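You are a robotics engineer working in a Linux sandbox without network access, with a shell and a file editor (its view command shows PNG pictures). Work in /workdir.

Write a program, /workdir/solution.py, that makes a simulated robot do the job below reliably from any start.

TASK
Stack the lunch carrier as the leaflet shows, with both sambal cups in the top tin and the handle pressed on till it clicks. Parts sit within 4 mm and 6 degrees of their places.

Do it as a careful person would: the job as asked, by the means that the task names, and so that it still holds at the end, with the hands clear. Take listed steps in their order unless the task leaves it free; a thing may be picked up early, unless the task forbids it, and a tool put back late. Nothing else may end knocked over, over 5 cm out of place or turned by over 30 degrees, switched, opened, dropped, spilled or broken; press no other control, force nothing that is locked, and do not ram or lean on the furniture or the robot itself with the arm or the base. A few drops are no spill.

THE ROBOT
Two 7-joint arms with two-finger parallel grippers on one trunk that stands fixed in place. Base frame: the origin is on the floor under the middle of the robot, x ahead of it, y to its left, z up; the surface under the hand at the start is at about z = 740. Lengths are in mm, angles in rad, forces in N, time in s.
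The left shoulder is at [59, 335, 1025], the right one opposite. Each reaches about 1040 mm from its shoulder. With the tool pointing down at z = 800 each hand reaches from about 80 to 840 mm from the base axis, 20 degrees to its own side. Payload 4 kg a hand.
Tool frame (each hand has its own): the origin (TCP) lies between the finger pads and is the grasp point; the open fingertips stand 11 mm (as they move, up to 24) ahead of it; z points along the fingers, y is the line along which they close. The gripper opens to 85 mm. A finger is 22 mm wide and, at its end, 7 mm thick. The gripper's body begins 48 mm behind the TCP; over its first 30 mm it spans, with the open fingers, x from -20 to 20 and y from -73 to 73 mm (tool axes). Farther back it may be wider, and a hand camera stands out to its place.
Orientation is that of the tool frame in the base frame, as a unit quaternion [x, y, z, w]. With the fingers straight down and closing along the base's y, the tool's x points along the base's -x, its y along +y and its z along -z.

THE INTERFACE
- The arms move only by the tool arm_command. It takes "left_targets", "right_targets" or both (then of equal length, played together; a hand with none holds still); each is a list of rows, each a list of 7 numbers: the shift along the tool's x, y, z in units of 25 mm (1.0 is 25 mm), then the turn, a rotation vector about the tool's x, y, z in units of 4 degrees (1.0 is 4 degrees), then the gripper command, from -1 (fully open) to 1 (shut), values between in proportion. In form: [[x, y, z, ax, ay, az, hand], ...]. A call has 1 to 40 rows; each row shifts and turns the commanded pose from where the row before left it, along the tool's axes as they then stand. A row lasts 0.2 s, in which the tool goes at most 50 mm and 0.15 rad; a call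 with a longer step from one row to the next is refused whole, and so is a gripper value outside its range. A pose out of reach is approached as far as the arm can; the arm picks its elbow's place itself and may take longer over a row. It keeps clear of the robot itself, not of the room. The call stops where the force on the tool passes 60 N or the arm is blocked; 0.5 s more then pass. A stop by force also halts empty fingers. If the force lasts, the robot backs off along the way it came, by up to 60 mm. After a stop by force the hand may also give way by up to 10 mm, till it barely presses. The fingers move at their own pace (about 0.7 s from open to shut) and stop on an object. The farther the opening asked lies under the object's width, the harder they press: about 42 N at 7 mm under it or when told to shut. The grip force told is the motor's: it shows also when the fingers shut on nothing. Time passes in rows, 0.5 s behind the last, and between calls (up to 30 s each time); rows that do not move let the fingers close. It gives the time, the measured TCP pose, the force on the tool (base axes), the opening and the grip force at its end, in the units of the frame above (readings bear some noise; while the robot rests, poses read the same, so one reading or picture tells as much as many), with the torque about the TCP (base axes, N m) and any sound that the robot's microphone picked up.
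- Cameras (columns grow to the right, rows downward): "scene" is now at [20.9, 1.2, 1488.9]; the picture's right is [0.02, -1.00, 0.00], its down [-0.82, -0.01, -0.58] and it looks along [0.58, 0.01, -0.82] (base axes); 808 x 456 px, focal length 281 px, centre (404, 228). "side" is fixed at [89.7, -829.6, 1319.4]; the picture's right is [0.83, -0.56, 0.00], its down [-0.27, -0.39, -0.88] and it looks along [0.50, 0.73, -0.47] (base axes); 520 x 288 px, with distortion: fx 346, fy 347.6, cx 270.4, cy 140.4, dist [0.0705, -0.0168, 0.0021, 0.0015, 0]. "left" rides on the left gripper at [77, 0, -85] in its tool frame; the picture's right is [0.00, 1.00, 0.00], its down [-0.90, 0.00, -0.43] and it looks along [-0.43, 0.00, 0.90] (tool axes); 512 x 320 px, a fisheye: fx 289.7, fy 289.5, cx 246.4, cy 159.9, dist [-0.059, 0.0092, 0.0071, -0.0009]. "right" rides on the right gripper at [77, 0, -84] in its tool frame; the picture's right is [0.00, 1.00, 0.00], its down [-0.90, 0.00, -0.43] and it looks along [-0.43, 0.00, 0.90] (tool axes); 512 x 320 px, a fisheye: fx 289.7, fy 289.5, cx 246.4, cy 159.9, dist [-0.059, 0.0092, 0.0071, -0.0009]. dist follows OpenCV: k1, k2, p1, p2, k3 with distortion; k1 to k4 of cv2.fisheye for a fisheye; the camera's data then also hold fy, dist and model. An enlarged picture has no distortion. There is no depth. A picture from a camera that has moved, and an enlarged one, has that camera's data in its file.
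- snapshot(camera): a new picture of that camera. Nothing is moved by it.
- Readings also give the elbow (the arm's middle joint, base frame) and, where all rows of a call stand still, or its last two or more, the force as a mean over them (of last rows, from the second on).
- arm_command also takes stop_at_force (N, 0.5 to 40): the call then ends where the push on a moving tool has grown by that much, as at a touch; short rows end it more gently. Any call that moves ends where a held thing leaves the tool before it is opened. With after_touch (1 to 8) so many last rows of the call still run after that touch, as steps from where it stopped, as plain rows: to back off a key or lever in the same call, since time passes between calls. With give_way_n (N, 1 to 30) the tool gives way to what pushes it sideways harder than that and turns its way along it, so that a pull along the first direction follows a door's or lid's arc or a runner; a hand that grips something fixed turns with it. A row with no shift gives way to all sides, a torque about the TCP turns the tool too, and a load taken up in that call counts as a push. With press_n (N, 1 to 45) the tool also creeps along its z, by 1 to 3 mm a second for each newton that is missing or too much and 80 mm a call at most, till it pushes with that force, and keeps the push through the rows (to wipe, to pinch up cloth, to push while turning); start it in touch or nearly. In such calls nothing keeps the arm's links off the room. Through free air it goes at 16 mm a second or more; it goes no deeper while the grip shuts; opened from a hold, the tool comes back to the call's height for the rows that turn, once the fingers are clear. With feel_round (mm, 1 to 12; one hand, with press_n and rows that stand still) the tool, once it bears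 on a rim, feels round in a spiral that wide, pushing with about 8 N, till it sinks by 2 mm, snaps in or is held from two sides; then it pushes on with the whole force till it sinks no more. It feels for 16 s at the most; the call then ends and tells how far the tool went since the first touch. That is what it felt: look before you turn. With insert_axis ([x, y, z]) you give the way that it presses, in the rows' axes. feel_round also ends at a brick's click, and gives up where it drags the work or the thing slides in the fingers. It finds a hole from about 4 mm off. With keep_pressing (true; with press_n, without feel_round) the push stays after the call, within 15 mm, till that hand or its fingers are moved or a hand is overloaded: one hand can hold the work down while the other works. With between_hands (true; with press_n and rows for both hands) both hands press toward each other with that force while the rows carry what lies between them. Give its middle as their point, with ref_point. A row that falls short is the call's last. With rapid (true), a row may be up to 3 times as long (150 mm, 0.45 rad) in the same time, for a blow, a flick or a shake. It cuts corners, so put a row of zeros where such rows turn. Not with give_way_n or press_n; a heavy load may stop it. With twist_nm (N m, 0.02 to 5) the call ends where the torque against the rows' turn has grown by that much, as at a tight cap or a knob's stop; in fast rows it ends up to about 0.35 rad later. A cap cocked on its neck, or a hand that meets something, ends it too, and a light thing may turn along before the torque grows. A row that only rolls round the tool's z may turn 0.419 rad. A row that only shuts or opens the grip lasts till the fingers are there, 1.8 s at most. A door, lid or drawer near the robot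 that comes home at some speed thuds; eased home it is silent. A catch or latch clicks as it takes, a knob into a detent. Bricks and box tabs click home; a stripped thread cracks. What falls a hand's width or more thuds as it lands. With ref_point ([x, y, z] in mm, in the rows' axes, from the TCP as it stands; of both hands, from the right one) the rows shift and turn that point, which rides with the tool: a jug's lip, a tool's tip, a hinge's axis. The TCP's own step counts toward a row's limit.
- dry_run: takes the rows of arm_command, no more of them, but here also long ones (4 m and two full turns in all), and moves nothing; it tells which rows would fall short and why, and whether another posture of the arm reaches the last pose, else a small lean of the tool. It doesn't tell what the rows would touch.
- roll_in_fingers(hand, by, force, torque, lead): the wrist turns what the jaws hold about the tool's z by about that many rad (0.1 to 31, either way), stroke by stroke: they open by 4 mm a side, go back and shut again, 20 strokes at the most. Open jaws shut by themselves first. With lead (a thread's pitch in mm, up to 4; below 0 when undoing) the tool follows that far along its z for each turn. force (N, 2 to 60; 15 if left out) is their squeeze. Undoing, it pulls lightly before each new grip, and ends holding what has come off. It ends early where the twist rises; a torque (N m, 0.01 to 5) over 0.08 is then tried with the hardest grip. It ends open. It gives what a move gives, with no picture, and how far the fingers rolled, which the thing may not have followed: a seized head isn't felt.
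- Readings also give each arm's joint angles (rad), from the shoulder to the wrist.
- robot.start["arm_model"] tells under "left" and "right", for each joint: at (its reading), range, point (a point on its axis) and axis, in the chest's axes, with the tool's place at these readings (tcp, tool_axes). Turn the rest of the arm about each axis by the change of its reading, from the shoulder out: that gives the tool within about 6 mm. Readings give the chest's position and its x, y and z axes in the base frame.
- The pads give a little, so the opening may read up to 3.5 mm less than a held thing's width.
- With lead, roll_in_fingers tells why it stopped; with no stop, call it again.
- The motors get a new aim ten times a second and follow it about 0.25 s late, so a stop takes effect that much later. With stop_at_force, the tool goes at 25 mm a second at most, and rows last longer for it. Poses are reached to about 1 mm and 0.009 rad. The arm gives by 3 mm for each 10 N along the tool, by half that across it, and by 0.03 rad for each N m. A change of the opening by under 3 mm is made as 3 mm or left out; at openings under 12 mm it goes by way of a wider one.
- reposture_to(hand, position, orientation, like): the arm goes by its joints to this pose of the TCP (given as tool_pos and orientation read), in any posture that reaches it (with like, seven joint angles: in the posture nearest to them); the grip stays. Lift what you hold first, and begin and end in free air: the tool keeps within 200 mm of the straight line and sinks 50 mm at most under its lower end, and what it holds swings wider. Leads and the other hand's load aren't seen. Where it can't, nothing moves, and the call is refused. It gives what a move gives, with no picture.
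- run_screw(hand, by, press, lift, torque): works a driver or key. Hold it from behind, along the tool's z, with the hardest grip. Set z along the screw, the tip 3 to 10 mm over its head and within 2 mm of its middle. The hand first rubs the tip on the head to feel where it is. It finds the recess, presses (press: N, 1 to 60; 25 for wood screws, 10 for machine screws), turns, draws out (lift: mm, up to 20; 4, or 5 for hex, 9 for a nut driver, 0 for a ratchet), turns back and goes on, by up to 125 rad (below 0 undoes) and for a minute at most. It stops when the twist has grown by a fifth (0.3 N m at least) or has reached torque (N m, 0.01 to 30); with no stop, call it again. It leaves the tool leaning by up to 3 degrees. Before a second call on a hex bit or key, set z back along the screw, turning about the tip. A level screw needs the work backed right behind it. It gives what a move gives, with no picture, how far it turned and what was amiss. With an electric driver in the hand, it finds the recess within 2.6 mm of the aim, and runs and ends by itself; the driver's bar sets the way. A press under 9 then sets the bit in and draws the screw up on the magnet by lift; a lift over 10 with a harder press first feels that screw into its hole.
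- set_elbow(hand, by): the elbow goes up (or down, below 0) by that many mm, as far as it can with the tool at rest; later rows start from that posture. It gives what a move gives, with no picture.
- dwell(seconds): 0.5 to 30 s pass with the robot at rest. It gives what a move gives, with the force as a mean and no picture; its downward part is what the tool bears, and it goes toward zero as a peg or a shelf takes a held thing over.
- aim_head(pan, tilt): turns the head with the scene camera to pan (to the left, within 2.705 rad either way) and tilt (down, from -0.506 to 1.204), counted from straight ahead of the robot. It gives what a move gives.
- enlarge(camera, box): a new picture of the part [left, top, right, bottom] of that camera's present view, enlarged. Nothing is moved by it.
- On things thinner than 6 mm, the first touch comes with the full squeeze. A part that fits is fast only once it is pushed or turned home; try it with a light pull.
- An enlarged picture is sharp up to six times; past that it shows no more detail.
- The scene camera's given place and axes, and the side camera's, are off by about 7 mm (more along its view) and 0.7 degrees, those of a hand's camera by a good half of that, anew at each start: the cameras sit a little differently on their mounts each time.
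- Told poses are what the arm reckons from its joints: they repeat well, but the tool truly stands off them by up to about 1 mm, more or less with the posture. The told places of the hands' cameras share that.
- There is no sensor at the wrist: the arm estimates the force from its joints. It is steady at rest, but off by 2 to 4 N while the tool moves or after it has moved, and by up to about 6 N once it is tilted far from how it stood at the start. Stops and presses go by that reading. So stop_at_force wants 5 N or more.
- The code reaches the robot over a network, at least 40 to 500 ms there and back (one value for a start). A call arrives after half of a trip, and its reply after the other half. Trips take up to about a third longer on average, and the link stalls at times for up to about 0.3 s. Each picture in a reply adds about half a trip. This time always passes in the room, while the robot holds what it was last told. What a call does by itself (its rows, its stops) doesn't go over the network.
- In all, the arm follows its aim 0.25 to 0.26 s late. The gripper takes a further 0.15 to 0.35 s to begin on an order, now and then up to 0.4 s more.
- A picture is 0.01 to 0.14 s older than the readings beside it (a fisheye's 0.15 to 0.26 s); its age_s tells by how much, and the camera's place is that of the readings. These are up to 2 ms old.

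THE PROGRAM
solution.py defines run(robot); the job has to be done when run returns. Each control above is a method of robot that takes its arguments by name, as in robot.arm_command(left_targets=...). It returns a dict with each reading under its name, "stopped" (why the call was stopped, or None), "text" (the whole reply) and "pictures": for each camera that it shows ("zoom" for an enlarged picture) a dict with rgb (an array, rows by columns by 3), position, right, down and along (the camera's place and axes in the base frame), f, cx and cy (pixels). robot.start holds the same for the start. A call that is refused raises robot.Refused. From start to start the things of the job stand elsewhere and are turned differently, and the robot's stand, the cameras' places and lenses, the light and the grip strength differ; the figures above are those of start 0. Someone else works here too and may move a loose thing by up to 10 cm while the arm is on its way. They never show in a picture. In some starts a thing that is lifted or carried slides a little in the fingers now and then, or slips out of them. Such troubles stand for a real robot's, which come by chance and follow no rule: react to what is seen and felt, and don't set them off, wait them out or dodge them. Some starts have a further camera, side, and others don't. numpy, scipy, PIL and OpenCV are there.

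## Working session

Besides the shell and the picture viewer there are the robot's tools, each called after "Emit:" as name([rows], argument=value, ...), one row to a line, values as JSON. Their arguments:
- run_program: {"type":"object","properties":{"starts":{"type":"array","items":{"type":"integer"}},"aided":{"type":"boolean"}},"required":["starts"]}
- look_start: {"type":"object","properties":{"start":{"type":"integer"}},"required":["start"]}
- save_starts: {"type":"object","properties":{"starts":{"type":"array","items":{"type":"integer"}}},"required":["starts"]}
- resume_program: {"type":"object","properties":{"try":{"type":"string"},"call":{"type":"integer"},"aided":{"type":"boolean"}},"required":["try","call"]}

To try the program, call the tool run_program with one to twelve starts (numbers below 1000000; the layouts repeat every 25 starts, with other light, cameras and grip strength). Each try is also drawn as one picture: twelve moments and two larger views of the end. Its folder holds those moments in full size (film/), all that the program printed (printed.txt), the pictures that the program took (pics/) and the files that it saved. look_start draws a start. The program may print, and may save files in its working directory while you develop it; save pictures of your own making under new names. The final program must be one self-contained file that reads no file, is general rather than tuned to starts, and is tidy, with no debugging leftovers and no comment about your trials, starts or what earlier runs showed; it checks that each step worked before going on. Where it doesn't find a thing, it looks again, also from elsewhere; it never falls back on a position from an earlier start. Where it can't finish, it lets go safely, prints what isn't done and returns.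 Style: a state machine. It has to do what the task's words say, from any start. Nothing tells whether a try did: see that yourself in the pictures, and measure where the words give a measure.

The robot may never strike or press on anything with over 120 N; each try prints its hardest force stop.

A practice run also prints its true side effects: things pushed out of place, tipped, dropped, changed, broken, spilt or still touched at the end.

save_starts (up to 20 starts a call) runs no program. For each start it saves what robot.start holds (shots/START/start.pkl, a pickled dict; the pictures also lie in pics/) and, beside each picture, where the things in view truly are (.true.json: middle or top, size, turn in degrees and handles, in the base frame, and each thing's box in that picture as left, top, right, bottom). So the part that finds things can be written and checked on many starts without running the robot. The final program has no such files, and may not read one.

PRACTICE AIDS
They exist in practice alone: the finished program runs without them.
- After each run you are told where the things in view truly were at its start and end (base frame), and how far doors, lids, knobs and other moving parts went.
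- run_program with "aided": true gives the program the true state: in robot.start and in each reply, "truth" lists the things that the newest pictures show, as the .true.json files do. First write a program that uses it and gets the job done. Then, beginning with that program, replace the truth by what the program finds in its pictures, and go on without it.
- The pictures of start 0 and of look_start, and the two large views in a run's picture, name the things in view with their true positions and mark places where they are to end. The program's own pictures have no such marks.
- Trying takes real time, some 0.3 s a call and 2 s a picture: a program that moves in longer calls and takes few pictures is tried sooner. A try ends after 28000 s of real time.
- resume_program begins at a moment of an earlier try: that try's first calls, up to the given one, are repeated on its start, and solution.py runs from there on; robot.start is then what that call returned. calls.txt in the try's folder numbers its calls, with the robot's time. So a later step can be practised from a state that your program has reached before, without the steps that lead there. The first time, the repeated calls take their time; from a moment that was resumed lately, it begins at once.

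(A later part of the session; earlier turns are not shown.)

```bash
cd /workdir; cat dev/p0_head.py dev/p1_motion.py
```

```text
"""Stacks a five-tin lunch carrier: the tins, two sambal cups, the lid and the handle.

Lengths are in mm and angles in degrees, except joint angles. A pose is a 4 x 4 matrix.
A part's own frame has z up and x along the line between its lugs, sockets or uprights.
"""
import itertools
from collections import Counter, namedtuple
from contextlib import suppress

import cv2
import numpy as np
from scipy.ndimage import map_coordinates, maximum_filter
from scipy.optimize import least_squares
from scipy.spatial import Delaunay
from scipy.spatial.transform import Rotation

TABLE = 740.0
TINS = ("green", "yellow", "blue", "pink", "cream")
CUPS = ("cup 1", "cup 2")
ORDER = TINS + CUPS + ("lid", "handle")

# The parts. Origins: frame, middle of the foot; tin, middle of the rim; cup, middle of
# the cap; lid, middle of the plate's top; handle, middle of the black grip.
POST_X, POST_HALF, POST_TOP, BASE_R, BASE_TOP = 68.0, 1.05, 247.0, 62.0, 7.0
TIN_R, TIN_INNER, TIN_H, TIN_PITCH, TIN_FLOOR = 60.0, 56.5, 46.0, 42.0, 7.0
FIRST_RIM = 50.0
LUG_TOP, LUG_BOTTOM, LUG_END = -8.0, -16.0, 73.5
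CUP_R, CUP_H, CUP_X = 22.0, 27.0, 29.0
LID_R, LID_H, LID_PLATE, KNOB_R, KNOB_H = 61.0, 8.0, 2.0, 11.0, 24.0
GRIP_R, GRIP_HALF, BAR_UNDER, SOCKET_END = 8.0, 35.0, -40.0, -56.0


class Setback(Exception):
    """A step did not work out; the message says what was seen or felt."""


# ---------------------------------------------------------------- geometry

def pose(x=0.0, y=0.0, z=0.0, heading=0.0, lean=0.0, roll=0.0):
    return poses(np.array([[x, y, z, heading, lean, roll]], float))[0]


def poses(vectors):
    result = np.tile(np.eye(4), (len(vectors), 1, 1))
    result[:, :3, :3] = Rotation.from_euler("ZYX", vectors[:, 3:], degrees=True).as_matrix()
    result[:, :3, 3] = vectors[:, :3]
    return result


def vector(T):
    """The arguments of pose() that give T, with the roll between 0 and 360."""
    angles = Rotation.from_matrix(T[:3, :3]).as_euler("ZYX", degrees=True)
    return np.r_[T[:3, 3], angles[:2], angles[2] % 360]


def apply(T, points):
    return np.asarray(points, float) @ T[:3, :3].T + T[:3, 3]


def inverse(T):
    return np.linalg.inv(T)


def raised(T, dz):
    return pose(z=dz) @ T


def wrap(angle, period=360.0):
    return (angle + period / 2) % period - period / 2


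def heading_of(T):
    return np.degrees(np.arctan2(T[1, 0], T[0, 0]))


def tilt_of(T):
    return np.degrees(np.arccos(np.clip(T[2, 2], -1, 1)))


def gap(A, B):
    """Distance and angle between two poses."""
    turn = Rotation.from_matrix(A[:3, :3].T @ B[:3, :3]).magnitude()
    return np.linalg.norm(A[:3, 3] - B[:3, 3]), np.degrees(turn)


def between(A, B, shares):
    """Poses at these shares of the straight way from A to B."""
    t = np.array(shares, float)[:, None]
    turn = Rotation.from_matrix(A[:3, :3].T @ B[:3, :3]).as_rotvec()
    result = np.tile(np.eye(4), (len(t), 1, 1))
    result[:, :3, :3] = A[:3, :3] @ Rotation.from_rotvec(t * turn).as_matrix()
    result[:, :3, 3] = A[:3, 3] + t * (B[:3, 3] - A[:3, 3])
    return result


def line(A, B):
    distance, angle = gap(A, B)
    return between(A, B, np.linspace(0, 1, 2 + int(max(distance / 35, angle / 10))))


def ring(radius, z, count=12):
    a = np.linspace(0, 2 * np.pi, count, endpoint=False)
    return np.c_[radius * np.cos(a), radius * np.sin(a), np.full(count, float(z))]


def corners(xs, ys, zs):
    return np.array(list(itertools.product(xs, ys, zs)), float)


def kind_of(name):
    return "tin" if name in TINS else name.split()[0]


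def resting(name, x, y, heading=0.0):
    """The pose of a part that lies on the table."""
    kind = kind_of(name)
    if kind == "handle":
        return pose(x, y, TABLE + GRIP_R, heading, 0, 93)
    return pose(x, y, TABLE + {"frame": 0, "tin": TIN_H, "cup": CUP_H, "lid": LID_H}[kind], heading)


def standing(frame):
    """The frame's pose, put flat on the table."""
    return resting("frame", *frame[:2, 3], heading_of(frame))


def seat_of(name):
    """A part's place in the finished carrier, in the frame's axes."""
    top = FIRST_RIM + TIN_PITCH * (len(TINS) - 1)
    if name in TINS:
        return pose(z=FIRST_RIM + TIN_PITCH * TINS.index(name))
    if name == "lid":
        return pose(z=top + LID_PLATE)
    if name == "handle":
        return pose(z=POST_TOP - BAR_UNDER)
    return pose(CUP_X if name == "cup 1" else -CUP_X, 0, top - TIN_H + TIN_FLOOR + CUP_H)


# ---------------------------------------------------------------- arms

class Chain:
    """An arm's kinematics; predicts the joint angles along a path of tool poses."""

    EASY = np.array([[-2.9, -2.1, -2.9, 0.33, -2.9, -1.99, -2.97], [2.9, 2.1, 2.9, 2.45, 2.9, 1.99, 2.97]])
    UTMOST = np.array([[-3.0, -2.17, -3.0, 0.19, -3.0, -2.025, -3.03], [3.0, 2.17, 3.0, 2.5, 3.0, 2.025, 3.03]])

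    def __init__(self, model, chest):
        self.zero = np.array(model["at"])
        self.points = np.array(model["point"]) + chest
        self.axes = np.array(model["axis"]) / np.linalg.norm(model["axis"], axis=1)[:, None]
        self.cross = np.array([np.cross(np.eye(3), axis) for axis in self.axes])
        self.tcp = np.array(model["tcp"]) + chest
        self.tool = np.array(model["tool_axes"]).T
        self.shoulder = self.points[1]

    def forward(self, joints):
        """The tool's position and axes, the Jacobian with lengths in units of 300 mm, and the elbow."""
        d = (joints - self.zero)[:, None, None]
        turns = np.eye(3) + np.sin(d) * self.cross + (1 - np.cos(d)) * (self.cross @ self.cross)
        R, shift = np.eye(3), np.zeros(3)
        axes, points = np.empty((7, 3)), np.empty((7, 3))
        for i in range(7):
            axes[i], points[i] = R @ self.axes[i], R @ self.points[i] + shift
            R = R @ turns[i]
            shift = points[i] - R @ self.points[i]
        tcp = R @ self.tcp + shift
        return tcp, R @ self.tool, np.vstack([np.cross(axes, tcp - points).T / 300, axes.T]), points[3]

    def follow(self, joints, path, tight=False):
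        """The joints at the path's end and how strained the way is, or None if it can't be gone."""
        low, high = self.UTMOST if tight else self.EASY
        allowed = min(0.0, np.minimum(joints - low, high - joints).min() - 0.02)
        least = np.inf
        for T in path:
            before = joints
            for _ in range(8):
                tcp, R, J, elbow = self.forward(joints)
                E = T[:3, :3] @ R.T
                error = np.r_[(T[:3, 3] - tcp) / 300, (E - E.T)[[2, 0, 1], [1, 2, 0]] / 2]
                if np.abs(error).max() < 3e-3:
                    break
                joints = joints + J.T @ np.linalg.solve(J @ J.T + 1e-3 * np.eye(6), error)
            else:
                return None
            least = min(least, *(joints - low), *(high - joints))
            if least < allowed or np.abs(joints - before).max() > 0.9 or elbow[2] < self.shoulder[2] + 20:
                return None
        return joints, max(0.0, 1 - least / 0.3) ** 2

    def span(self, T):
        """From the shoulder to the wrist, with the tool at this pose."""
        return T[:3, 3] - 310 * T[:3, 2] - self.shoulder

    def may_reach(self, T, tight=False):
        return 260 < np.linalg.norm(self.span(T)) < (732 if tight else 725)

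    def awkwardness(self, T):
        """Grows toward the end of the arm's reach, and as the hand's camera turns to face the shoulder."""
        span = self.span(T)
        facing = abs(wrap(heading_of(T) - np.degrees(np.arctan2(-span[1], -span[0]))))
        return max(0, (np.linalg.norm(span) - 640) / 70) ** 2 + max(0, 1 - facing / 35) ** 2


class Link:
    """The robot together with its latest readings."""

    def __init__(self, robot):
        self.robot = robot
        self.state = dict(robot.start)
        self.heard = ""

    def call(self, control, **arguments):
        try:
            reply = getattr(self.robot, control)(**arguments)
        except self.robot.Refused as refusal:
            raise Setback(f"{control} was refused: {refusal}") from None
        self.state.update(reply)
        self.heard += str(reply.get("heard") or "")
        return reply

    def enlarge(self, camera, whole, pixels):
        """A new picture of that part of the camera's whole picture which holds the pixels."""
        size = whole["rgb"].shape[1::-1]
        box = np.clip([pixels.min(axis=0), pixels.max(axis=0)], 0, size)
        return self.call("enlarge", camera=camera, box=box.ravel().tolist())["pictures"]["zoom"]


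class Hand:
    """One arm with its gripper and camera."""

    def __init__(self, link, side):
        self.link, self.side = link, side
        self.sign = 1 if side == "left" else -1
        self.chain = Chain(link.state["arm_model"][side], np.array(link.state["chest position"]))
        self.home = pose(340, 500 * self.sign, 1120, -95 * self.sign, 0, 180)
        self.home_joints = None
        self.opening = 85.0
        self.lens = link.state["pictures"][side]
        self.mount = inverse(self.pose) @ camera_pose(self.lens)
        self.correction = np.eye(4)
        self.calibrated = False

    def reading(self, name):
        return np.array(self.link.state[f"{self.side}_{name}"], float)

    @property
    def pose(self):
        T = np.eye(4)
        T[:3, :3] = Rotation.from_quat(self.reading("orientation")).as_matrix()
        T[:3, 3] = self.reading("tool_pos")
        return T

    @property
    def joints(self):
        return self.reading("joint angles")

    @property
    def width(self):
        return float(self.reading("grip_width"))

    def row(self, A, B):
        step = inverse(A) @ B
        turn = Rotation.from_matrix(step[:3, :3]).as_rotvec(degrees=True)
        return [*map(float, step[:3, 3] / 25), *map(float, turn / 4), 1 - 2 * self.opening / 85]

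    def still(self, count):
        return [self.row(np.eye(4), np.eye(4))] * count

    def rows(self, path, speed):
        """Rows along the path that start and end gently; speed is in mm a row."""
        steps = np.array([gap(A, B) for A, B in itertools.pairwise(path)])
        clock = np.r_[0, np.cumsum(np.maximum(steps[:, 0] / speed, steps[:, 1] / min(7.5, speed / 4)) + 1e-6)]
        count = int(np.ceil(clock[-1])) + (3 if clock[-1] > 1 else 0)
        pace = np.minimum(1, np.minimum(np.arange(count) + 0.7, count - np.arange(count) - 0.3) / 2.5)
        stops = [path[0]]
        for moment in np.cumsum(pace) / pace.sum() * clock[-1]:
            i = min(np.searchsorted(clock, moment, "right") - 1, len(steps) - 1)
            stops.append(between(path[i], path[i + 1], [min(1, (moment - clock[i]) / (clock[i + 1] - clock[i]))])[0])
        return [self.row(A, B) for A, B in itertools.pairwise(stops)]

    def send(self, rows, **options):
        """Plays the rows; returns why they were stopped, or None."""
        for batch in np.array_split(rows, -(-len(rows) // 40)):
            stopped = self.link.call("arm_command", **{f"{self.side}_targets": batch.tolist()}, **options)["stopped"]
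            if stopped:
                return stopped
        return None

    def travel(self, legs, speed=42.0):
        """Goes along the legs of a route through free air."""
        stopped = self.send([row for leg in legs for row in self.rows(leg, speed)] + self.still(1))
        if stopped:
            raise Setback(f"the {self.side} arm was {stopped}")
        distance, angle = gap(self.pose, legs[-1][-1])
        if distance > 10 or angle > 4:
            raise Setback(f"the {self.side} arm fell short by {distance:.0f} mm and {angle:.0f} degrees")

    def move(self, target, speed=25.0):
        self.travel([line(self.pose, target)], speed)

    def feel(self, target, force, speed=5.0):
        """Goes straight to the target unless it touches something first; returns whether it stopped."""
        return bool(self.send(self.rows(line(self.pose, target), speed), stop_at_force=force))

    def grip(self, opening):
        self.opening = float(np.clip(opening, 0, 85))
        self.send(self.still(1))

    def view(self, points, solids=()):
        """A new picture of the hand's camera, enlarged round these points."""
        local = apply(inverse(self.pose @ self.mount @ self.correction), points)
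        flat = np.clip(local[:, :2] / np.maximum(local[:, 2:], 20), (-0.95, -0.48), (0.95, 0.48))
        low, high = flat.min(axis=0) - 0.1, flat.max(axis=0) + 0.1
        square = corners((low[0], high[0]), (low[1], high[1]), (0,))[:, :2]
        lens = self.lens
        matrix = np.array([[lens["f"], 0, lens["cx"]], [0, lens["fy"], lens["cy"]], [0, 0, 1]])
        pixels = cv2.fisheye.distortPoints(square[None], matrix, np.array(lens["dist"], float))[0]
        picture = self.link.enlarge(self.side, lens, pixels)
        return View(picture, self.correction, [(self.width, self.pose), *solids])


# ---------------------------------------------------------------- planning

# tool: the tool's pose in the part's frame; opening, squeeze, release: the openings before, during
# and after the hold; width: what the fingers then measure; stacks: whether the part can be stacked so.
Grasp = namedtuple("Grasp", "tool opening squeeze release width stacks cost")
Plan = namedtuple("Plan", "hand grasp turn end relay cost")

UNDERSIDES = {
    "tin": np.vstack([ring(TIN_R, -TIN_H, 16), ring(30, -TIN_H, 5), corners((-LUG_END, LUG_END), (0,), (LUG_BOTTOM,))]),
    "cup": ring(CUP_R, -CUP_H, 6),
    "lid": np.vstack([ring(LID_R, -LID_H, 16), ring(30, -LID_H, 5)]),
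    "handle": corners(np.linspace(-LUG_END, LUG_END, 7), (-10, 10), (SOCKET_END, -25)),
}
# The height over the table at which a part waits above the carrier.
HOVER = {"tin": POST_TOP + 12 + TIN_H, "cup": POST_TOP + 14, "lid": POST_TOP + 20, "handle": POST_TOP + 14 - SOCKET_END}


def outline_of(kind):
    return np.vstack([UNDERSIDES[kind], UNDERSIDES[kind] * (1, 1, 0)])


def is_level(tool):
    return abs(tool[2, 2]) < 0.5


def backed(tool):
    """Where the tool stands just before a grasp and just after it."""
    return tool @ pose(z=-70) if is_level(tool) else raised(tool, 32)


def tip_ahead(opening):
    return 24 - 13 * (opening / 85) ** 2


def gripper_outline(opening):
    half = opening / 2
    return np.vstack([
        corners((-11, 11), (-half - 7, -half, half, half + 7), (tip_ahead(opening),)),
        corners((-11, 11), (-half - 13, half + 13), (tip_ahead(opening) - 7,)),
        corners((-18, 18), (-half - 30, half + 30), (tip_ahead(opening) - 45,)),
        corners((-20, 20), (-max(63, half + 31), -30, 0, 30, max(63, half + 31)), (-62,)),
        corners((-56, 40, 68, 100), (-15, 15), (-85,)),
        corners((50, 80), (-46, 0, 46), (-138,)),
        *(ring(45, z, 8) for z in (-110, -170, -220, -270, -320))])


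def grasps(name):
    """Ways to hold a part: a tin by its wall, a cup by its sides, the lid by its knob, the handle by its grip."""
    kind, result = kind_of(name), []
    if kind == "tin":
        best = 68 if name == "cream" else 93
        for around, side, lean in itertools.product((best, 40, 135), (1, -1), (0, 10, 20, 27)):
< truncated lines 374-409 >
...d" if "lid" in self.stacked else self.top_tin() or "frame"
        return name, self.stacked.get(name, np.eye(4))

    def place(self, name):
        """Where a part belongs, in the frame's axes: the cups and the lid go with the top tin."""
        if kind_of(name) in ("cup", "lid") and TINS[-1] in self.stacked:
            return self.stacked[TINS[-1]] @ inverse(seat_of(TINS[-1])) @ seat_of(name)
        return seat_of(name)

    def solids(self, origin):
        """The frame, the top tin and what lies in or on it, with the frame at that pose."""
        names = [name for name in self.stacked if name not in TINS or name == self.top_tin()]
        return [("frame", origin)] + [(kind_of(name), origin @ self.stacked[name]) for name in names]

    def on_carrier(self, T):
        return np.linalg.norm(T[:2, 3] - self.frame[:2, 3]) < BASE_R

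    def tips_covered(self):
        return "handle" in self.stacked or "handle" in self.loose and self.on_carrier(self.loose["handle"])

    def carrier_shapes(self, margin):
        level = self.stacked[self.top_tin()][2, 3] if self.stacked else BASE_TOP
        shapes = [([(0, 0, 0)], BASE_R, level), ([(-POST_X, 0, 0), (POST_X, 0, 0)], 12 + margin, POST_TOP)]
        if "lid" in self.stacked:
            shapes.append(([(0, 0, 0)], 15, POST_TOP))
        if "handle" in self.stacked:
            shapes.append((corners((-60, -30, 0, 30, 60), (0,), (0,)), 20, POST_TOP + 50))
        return [(self.frame, at, radius, TABLE + top) for at, radius, top in shapes]

    def obstacles(self, without=(), margin=0):
        """Upright cylinders, as rows of x, y, radius and top; the margin widens the frame's uprights."""
        shapes = [] if self.frame is None or "frame" in without else self.carrier_shapes(margin)
        for name, T in self.loose.items():
            if name in without:
                continue
            if name in TINS:
                shapes += [(T, [(0, 0, 0)], TIN_R, T[2, 3]), (T, [(-66, 0, 0), (66, 0, 0)], 11, T[2, 3])]
            elif name == "handle":
                shapes.append((T, corners((-55, -20, 20, 55), (0,), (-40, -10)), 20, T[2, 3] + 14))
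            elif name == "lid":
                shapes += [(T, [(0, 0, 0)], LID_R, T[2, 3]), (T, [(0, 0, 0)], 14, T[2, 3] + KNOB_H)]
            else:
                shapes.append((T, [(0, 0, 0)], CUP_R, T[2, 3]))
        cylinders = [(*p[:2], radius, top) for T, at, radius, top in shapes for p in apply(T, at)]
        return np.array(cylinders + sorted(self.leaflet)).reshape(-1, 4)

    @staticmethod
    def lift(path, body, obstacles, aside, above):
        """How far each pose has to rise for the body to clear the table and the obstacles."""
        points = body @ path[:, :3, :3].transpose(0, 2, 1) + path[:, None, :3, 3]
        floor = np.full(points.shape[:2], TABLE)
        low, high = points.min(axis=(0, 1)), points.max(axis=(0, 1))
        for x, y, radius, top in obstacles:
            reach = radius + aside
            if low[0] - reach < x < high[0] + reach and low[1] - reach < y < high[1] + reach:
                near = np.hypot(points[..., 0] - x, points[..., 1] - y) < reach
                floor[near] = np.maximum(floor[near], top)
        return (floor + above - points[..., 2]).max(axis=1)

    def routes(self, start, end, body, obstacles, room):
        """Routes as lists of legs, with their costs: straight up, over everything in the way, straight down."""
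        a, b = vector(start), vector(end)
        short = wrap(b[3] - a[3])
        across = np.array([a[1] - b[1], b[0] - a[0]])
        across /= max(np.linalg.norm(across), 150.0)
        for bow, turn in itertools.product((0, 110, -110, 220, -220), (short, short - np.copysign(360, short))):
            b[3] = a[3] + turn
            count = 3 + int(max((np.linalg.norm(b[:3] - a[:3]) + abs(bow)) / 22, np.abs(b[3:] - a[3:]).max() / 8))
            t = np.linspace(0, 1, count)[:, None]
            way = a + t * (b - a)
            way[:, :2] += np.sin(np.pi * t) * bow * across
            need = way[:, 2] + np.maximum(0, self.lift(poses(way), body, obstacles, 22 * room, 12 * room))
            need = np.maximum(need, np.r_[need[1:], 0])
            run = np.r_[0, np.cumsum(np.linalg.norm(np.diff(way[:, :2], axis=0), axis=1))]
            way[:, 2] = (need - 0.8 * np.maximum(0, np.abs(run - run[:, None]) - 20)).max(axis=1)
            over = poses(way)
            legs = [line(start, over[0]), over, line(over[-1], end)]
            yield [leg for leg in legs if leg is over or gap(leg[0], leg[-1])[0] > 0.01], abs(turn) / 900 + abs(bow) / 700

    def route(self, hand, joints, start, end, body, obstacles, tight=False):
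        """The first route that the arm can go: its legs, the joints at its end and its cost.

        A tight route passes nearer to things and to the joints' limits than any plan counts on.
        """
        if not hand.chain.may_reach(end, tight):
            return None
        for legs, cost in self.routes(start, end, body, obstacles, 0.7 if tight else 1.0):
            path = np.concatenate(legs)
            if all(hand.chain.may_reach(T, tight) for T in path[2:]):
                gone = hand.chain.follow(joints, path, tight)
                if gone:
                    return legs, gone[0], cost + gone[1]
        return None

    def vantage(self, hand, tool, target, offset):
        """A free pose with the target at that offset from the TCP, turned like the tool and leaning as the reach asks."""
        upright = tool @ pose(*(apply(inverse(tool), target) - offset))
        away = target - hand.chain.shoulder
        pivot = pose(*target, np.degrees(np.arctan2(away[1], away[0])))
        for lean in range(0, 41, 8):
            T = pivot @ pose(lean=-lean) @ inverse(pivot) @ upright
            T = raised(T, max(0, self.lift(T[None], gripper_outline(85), self.obstacles(), 24, 15)[0]))
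            if np.linalg.norm(hand.chain.span(T)) < 695:
                break
        return T

    def look_pose(self, hand, name, part, tool):
        """Where the hand stands, turned as for the grasp, to see the whole part clear of the fingers."""
        middle = apply(part, [0, 0, -24 if name == "handle" else 0])
        aside = apply(inverse(tool), middle)[1] / 2
        offset = {"cup": (30, 0, 100), "handle": (22, aside, 135)}.get(kind_of(name), (40, aside, 135))
        return self.vantage(hand, tool, middle, offset)

    def ends(self, name, frame=None):
        """The poses in which the part fits the carrier."""
        frame = self.frame if frame is None else frame
        return [frame @ self.place(name) @ pose(heading=h) for h in range(0, 360, 30 if name == "lid" else 180)]

    @staticmethod
    def hover(name, end, relay):
        return raised(end, 40 if relay else TABLE + HOVER[kind_of(name)] - end[2, 3])

    def picks(self, hand, name, part):
        """Grasps of the part that touch nothing else, each with the turn of the part it uses and a cost."""
        kind, in_carrier = kind_of(name), self.on_carrier(part)
        obstacles = self.obstacles((name, "frame") if in_carrier else (name,))
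        turns = (0,) if kind == "handle" else (0, 180) if kind == "tin" or in_carrier else range(0, 360, 45)
        for grasp, turn in itertools.product(grasps(name), turns):
            tool = part @ pose(heading=turn) @ grasp.tool
            if in_carrier:
                grasp = grasp._replace(opening=grasp.release)
            if hand.chain.may_reach(backed(tool)) and not (in_carrier and not self.fits(name, grasp, tool)):
                for aside, cost in ((22, 0.0), (12, 0.4), (4, 1.5)):
                    if self.lift(tool[None], gripper_outline(grasp.opening), obstacles, aside, -3)[0] <= 0:
                        yield grasp, turn, cost
                        break

    def fits(self, name, grasp, tool, frame=None):
        """Whether the hand has room at the carrier; with a cup, it may not lean far toward the nearer upright."""
        local = inverse(self.frame if frame is None else frame) @ tool
        cup = local @ inverse(grasp.tool)
        return grasp.stacks and not (kind_of(name) == "cup" and -local[0, 2] * np.sign(cup[0, 3]) > 0.2)

    def drops(self, hand, name, grasp, ends, relay):
        """Those of the ends to which the hand may bring the part with this grasp, each with a cost."""
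        obstacles = self.obstacles((name,)) if relay else None
        for end in ends:
            tool, over = end @ grasp.tool, self.hover(name, end, relay) @ grasp.tool
            if hand.chain.may_reach(over) and hand.chain.may_reach(tool) and (
                    self.lift(tool[None], gripper_outline(grasp.release), obstacles, 15, -3)[0] <= 0 if relay
                    else self.fits(name, grasp, tool)):
                yield end, hand.chain.awkwardness(over)

    @staticmethod
    def carried(name, grasp):
        return np.vstack([gripper_outline(grasp.width), apply(inverse(grasp.tool), UNDERSIDES[kind_of(name)])])

    def approach(self, hand, name, part, pick, grasp):
        """The joints and the cost after looking at the part and going down to it, or None."""
        joints, start, total = hand.joints, hand.pose, 0.0
        for stop in self.look_pose(hand, name, part, pick), backed(pick):
            way = self.route(hand, joints, start, stop, gripper_outline(grasp.opening), self.obstacles())
            if not way:
                return None
            joints, start, total = way[1], stop, total + way[2] / 2
        down = hand.chain.follow(joints, line(start, pick))
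        return down and (down[0], total + down[1])

    def delivery(self, hand, joints, start, name, grasp, end, relay):
        """The cost of carrying the part to the end, or None."""
        over = self.hover(name, end, relay) @ grasp.tool
        way = self.route(hand, joints, start, over, self.carried(name, grasp), self.obstacles((name,)))
        down = way and hand.chain.follow(way[1], line(raised(over, 8), end @ grasp.tool))
        return down and way[2] + 2 * down[1] + 1e-3

    def plan(self, hands, name, part, ends, relay=False, enough=4):
        """The cheapest of the first few workable ways to pick the part up and bring it to one of the ends."""
        options = []
        for hand in hands:
            drops = {}
            for grasp, turn, cost in self.picks(hand, name, part):
                pick, key = part @ pose(heading=turn) @ grasp.tool, grasp.tool.tobytes()
                if key not in drops:
                    drops[key] = list(self.drops(hand, name, grasp, ends, relay))
                cost += grasp.cost + hand.chain.awkwardness(pick)
                cost += max(0, self.attempts[name, hand.side, key, relay] - 1)
                options += [(cost + more, hand, grasp, turn, end, pick) for end, more in drops[key]]
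        plans, approaches = [], {}
        for guess, hand, grasp, turn, end, pick in sorted(options, key=lambda option: option[0])[:80]:
            key = hand.side, pick.tobytes()
            if key not in approaches:
                approaches[key] = self.approach(hand, name, part, pick, grasp)
            cost = approaches[key] and self.delivery(hand, approaches[key][0], pick, name, grasp, end, relay)
            if cost:
                plans.append(Plan(hand, grasp, turn, end, relay, guess + approaches[key][1] + cost))
                if len(plans) == enough:
                    break
        return min(plans, key=lambda plan: plan.cost, default=None)

    def note_attempt(self, name, plan):
        """A grasp that has been tried again and again counts as dearer, so that another gets its turn."""
        self.attempts[name, plan.hand.side, plan.grasp.tool.tobytes(), plan.relay] += 1

    def plan_held(self, hand, name, grasp, ends, relay=False):
        """A way to bring the part that the hand holds to one of the ends."""
        for end, cost in sorted(self.drops(hand, name, grasp, ends, relay), key=lambda drop: drop[1]):
            if self.delivery(hand, hand.joints, hand.pose, name, grasp, end, relay):
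                return Plan(hand, grasp, 0, end, relay, cost)
        return None

    def free_spots(self, name):
        """For each of a few free spots of the table, the best first: the part's poses there."""
        obstacles = self.obstacles((name,))
        spots = corners(np.arange(350, 760, 20), np.arange(-480, 481, 20), (0,))[:, :2]
        spots = spots[Delaunay(self.known_table, qhull_options="QJ").find_simplex(spots) >= 0]
        room = (np.linalg.norm(spots[:, None] - obstacles[:, :2], axis=-1) - obstacles[:, 2]).min(axis=1)
        room -= 30 if kind_of(name) == "cup" else 88
        rank = np.linalg.norm(spots - (480, 0), axis=1) - 3 * np.minimum(room, 50)
        chosen = []
        for spot in spots[room > 0][np.argsort(rank[room > 0])]:
            if len(chosen) < 10 and all(np.linalg.norm(spot - other) > 90 for other in chosen):
                chosen.append(spot)
                yield [resting(name, *spot, heading) for heading in range(0, 360, 45)]

    def plan_relay(self, hands, name, part):
        """A plan that sets the part down on a free spot from which it can be stacked."""
        for ends in self.free_spots(name):
            while plan := self.plan(hands, name, part, ends, relay=True, enough=1):
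                if self.plan(hands, name, plan.end, self.ends(name), enough=1):
                    return plan
                ends = [end for end in ends if end is not plan.end and kind_of(name) in ("tin", "handle")]
        return None

    def strain(self, hands, frame):
        """How hard it is to reach into the top tin with the frame at this pose."""
        def costs(name):
            for hand, grasp, end in itertools.product(hands, grasps(name), self.ends(name, frame)):
                over = self.hover(name, end, False) @ grasp.tool
                if self.fits(name, grasp, end @ grasp.tool, frame):
                    yield grasp.cost + hand.chain.awkwardness(over) + 5 * (not hand.chain.may_reach(over))
        return max(min(costs(name)) for name in CUPS)

    def handier_frame(self, hands):
        """A pose for the frame, a little nearer or turned, if it stands almost out of reach; else None."""
        obstacles = self.obstacles(("frame",))
        best, least = None, self.strain(hands, self.frame) - 0.8
        for (x, y), turn in itertools.product([(0, 0), (-35, 0), (-28, 20), (-28, -20), (-18, 0)], (0, 18, -18)):
            frame = pose(x, y) @ self.frame @ pose(heading=turn)
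            outline = apply(frame, np.vstack([ring(BASE_R, 0, 24), corners((-LUG_END, LUG_END), (-10, 10), (0,))]))
            room = (np.linalg.norm(outline[:, None, :2] - obstacles[:, :2], axis=-1) - obstacles[:, 2]).min()
            strain = self.strain(hands, frame) + abs(turn) / 60
            if room > 18 and strain < least:
                best, least = frame, strain
        return best
```

```bash
cd /workdir; sed -n 228,280p dev/p1_motion.py; cat dev/debug.py
```

```text
        corners((50, 80), (-46, 0, 46), (-138,)),
        *(ring(45, z, 8) for z in (-110, -170, -220, -270, -320))])


def grasps(name):
    """Ways to hold a part: a tin by its wall, a cup by its sides, the lid by its knob, the handle by its grip."""
    kind, result = kind_of(name), []
    if kind == "tin":
        best = 68 if name == "cream" else 93
        for around, side, lean in itertools.product((best, 40, 135), (1, -1), (0, 10, 20, 27)):
            tool = pose(heading=side * around) @ pose(58.2, 0, -11, -side * 90, lean, 180) @ pose(z=-17)
            result.append(Grasp(tool, 26, 0, 18, 3.8, around == best, (lean / 25) ** 2))
    elif kind == "cup":
        for lean in (0, 10, -10, 20, -20, 27, -27):
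            tool = pose(0, 0, -5, 0, lean, 180) @ pose(z=-14)
            result.append(Grasp(tool, 70, 40, 50, 43.5, True, (lean / 20) ** 2))
    elif kind == "lid":
        for lean in (0, 15, 30):
            tool = pose(0, 0, KNOB_H - 9, 0, lean, 180) @ pose(z=-15)
            result.append(Grasp(tool, 55, 0, 45, 2 * KNOB_R, True, (lean / 35) ** 2))
    else:
        for heading, lean, roll in itertools.product((0, 180), (0, 12, -12, 22, -22), (0, 10, -10, 18, -18)):
            back = 17 + abs(lean) / 5 + abs(roll) / 4.8
            tool = pose(roll=-93) @ pose(0, 0, 0, heading, lean, 180 + roll) @ pose(z=-back)
            result.append(Grasp(tool, 34 - abs(roll) / 1.8, 0, 32 - abs(roll) / 2, 2 * GRIP_R,
                                roll == 0 and abs(lean) < 15, (lean / 14) ** 2 + (roll / 9) ** 2))
    return result


class World:
    """Where the things are, and routes between them."""

    def __init__(self):
        self.loose = {}         # poses of the parts that are neither held nor stacked
        self.frame = None
        self.stacked = {}       # poses of the stacked parts, in the frame's axes
        self.leaflet = set()    # cylinders
        self.known_table = []   # places where a part has stood
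        self.attempts = Counter()

    def top_tin(self):
        return next((name for name in TINS[::-1] if name in self.stacked), None)

    def top(self):
        """The uppermost round part of the carrier, and its pose in the frame's axes."""
        name = "lid" if "lid" in self.stacked else self.top_tin() or "frame"
        return name, self.stacked.get(name, np.eye(4))

    def place(self, name):
        """Where a part belongs, in the frame's axes: the cups and the lid go with the top tin."""
        if kind_of(name) in ("cup", "lid") and TINS[-1] in self.stacked:
            return self.stacked[TINS[-1]] @ inverse(seat_of(TINS[-1])) @ seat_of(name)
        return seat_of(name)


# ---- DEV ONLY: logging
import pickle as _pk, time as _tm, traceback as _tb
np.set_printoptions(suppress=True, linewidth=200)
_L = dict(calls=[], fits=0, notes=[])
_print=print
def print(*a):
    t=str(a[0])
    if t[:1] not in ' [-' and len(a)==1: _L['notes'].append(t[-110:])
    _print(*a)
def _tp(t):
    n=t['name']; x,y,z=t['centre']
    if 'handle' in n:
        if t['tilt']>45: T=resting('handle',x,y,t['yaw']); T[2,3]=z-1.2
        else: T=pose(x,y,z+24,t['yaw'])
        T[:2,3]+=24*T[:2,2]
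        return 'handle',T
    k=[k for k in TINS+('cup','lid','frame') if k in n]
    if not k: return None,None
    n=k[0]; T=resting(n,x,y,t['yaw']); T[2,3]+=z-TABLE-{'frame':123.5,'cup':13.5,'lid':16}.get(n,23)
    return kind_of(n),T
_call=Link.call
def _c(self,control,**a):
    r=_call(self,control,**a)
    _L['calls'].append((control,a,{k:({c:{q:w for q,w in p.items() if q!='rgb'} for c,p in v.items()} if k=='pictures' else v) for k,v in r.items()}))
    if r.get('truth'): _L['truth']=r['truth']
    if r.get('heard'): print('      heard',r['heard'])
    if r.get('stopped') and 'as much as was asked' not in r['stopped']: print('      STOPPED',r['stopped'])
    return r
Link.call=_c
_fit=fit
def fit(views,kind,T,spread,*a,**k):
    f=_fit(views,kind,T,spread,*a,**k)
    if not _L.get('quiet'):
        c=[P for n,P in map(_tp,_L.get('truth',[])) if n==kind]; e=''
        if c:
            P=min(c,key=lambda P:gap(P,f.pose)[0]); e=f" err {(f.pose[:3,3]-P[:3,3]).round(1)} {wrap(heading_of(f.pose)-heading_of(P),180)*(kind in('tin','frame','handle')):.1f}"
        print(f"      fit#{len(_L['calls'])} {kind} s{spread[0]} sup {f.support:.2f} d {wrap(vector(inverse(T)@f.pose)).round(1)}{e}")
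    return f
_np=Job.note_parts
def _n(self,views,carrier):
    _L['quiet']=1; s=_np(self,views,carrier); _L['quiet']=0
    print('      seen',len(s),'of',len(self.world.loose)+1,'missing',set(self.world.loose)-s); return s
Job.note_parts=_n
def _wrap(n):
    f=getattr(Job,n)
    def g(self):
        print(f"[{self.link.state['time']:.0f}s #{len(_L['calls'])}] {self.name} {n}")
        r=f(self)
        if n=='choose': p=self.plan; print('      plan',p.hand.side,'relay' if p.relay else '',round(p.cost,1),'lean',vector(p.grasp.tool)[4].round(),'end',vector(p.end).round(1)[:4])
        if n=='calibrate': print('      corr',[wrap(vector(h.correction)).round(2) for h in self.hands])
        if n=='measure': print('      scene',wrap(vector(self.scene_correction)).round(2))
        if n in('align','thread','seat','press') and self.held is not None: print('      off',wrap(vector(inverse(self.plan.end)@self.part)).round(1),'F',self.hand.reading('contact_force'),'w',self.hand.width)
        return r
    g.__name__=n; setattr(Job,n,g)
for _n_ in 'survey sweep calibrate measure choose look take carry set_down align thread seat pull_nearer press release inspect finish recover give_up'.split(): _wrap(_n_)
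def run(robot):
    try: Job(robot).run()
    except Exception: print(_tb.format_exc())
    finally: _pk.dump((robot.start,_L['calls']),open('calls.pkl','wb')); print('-'*2000); print('t',round(_L['calls'][-1][2].get('time',0)),'calls',len(_L['calls'])); _print('\n'.join(_L['notes'][-8:]))
```

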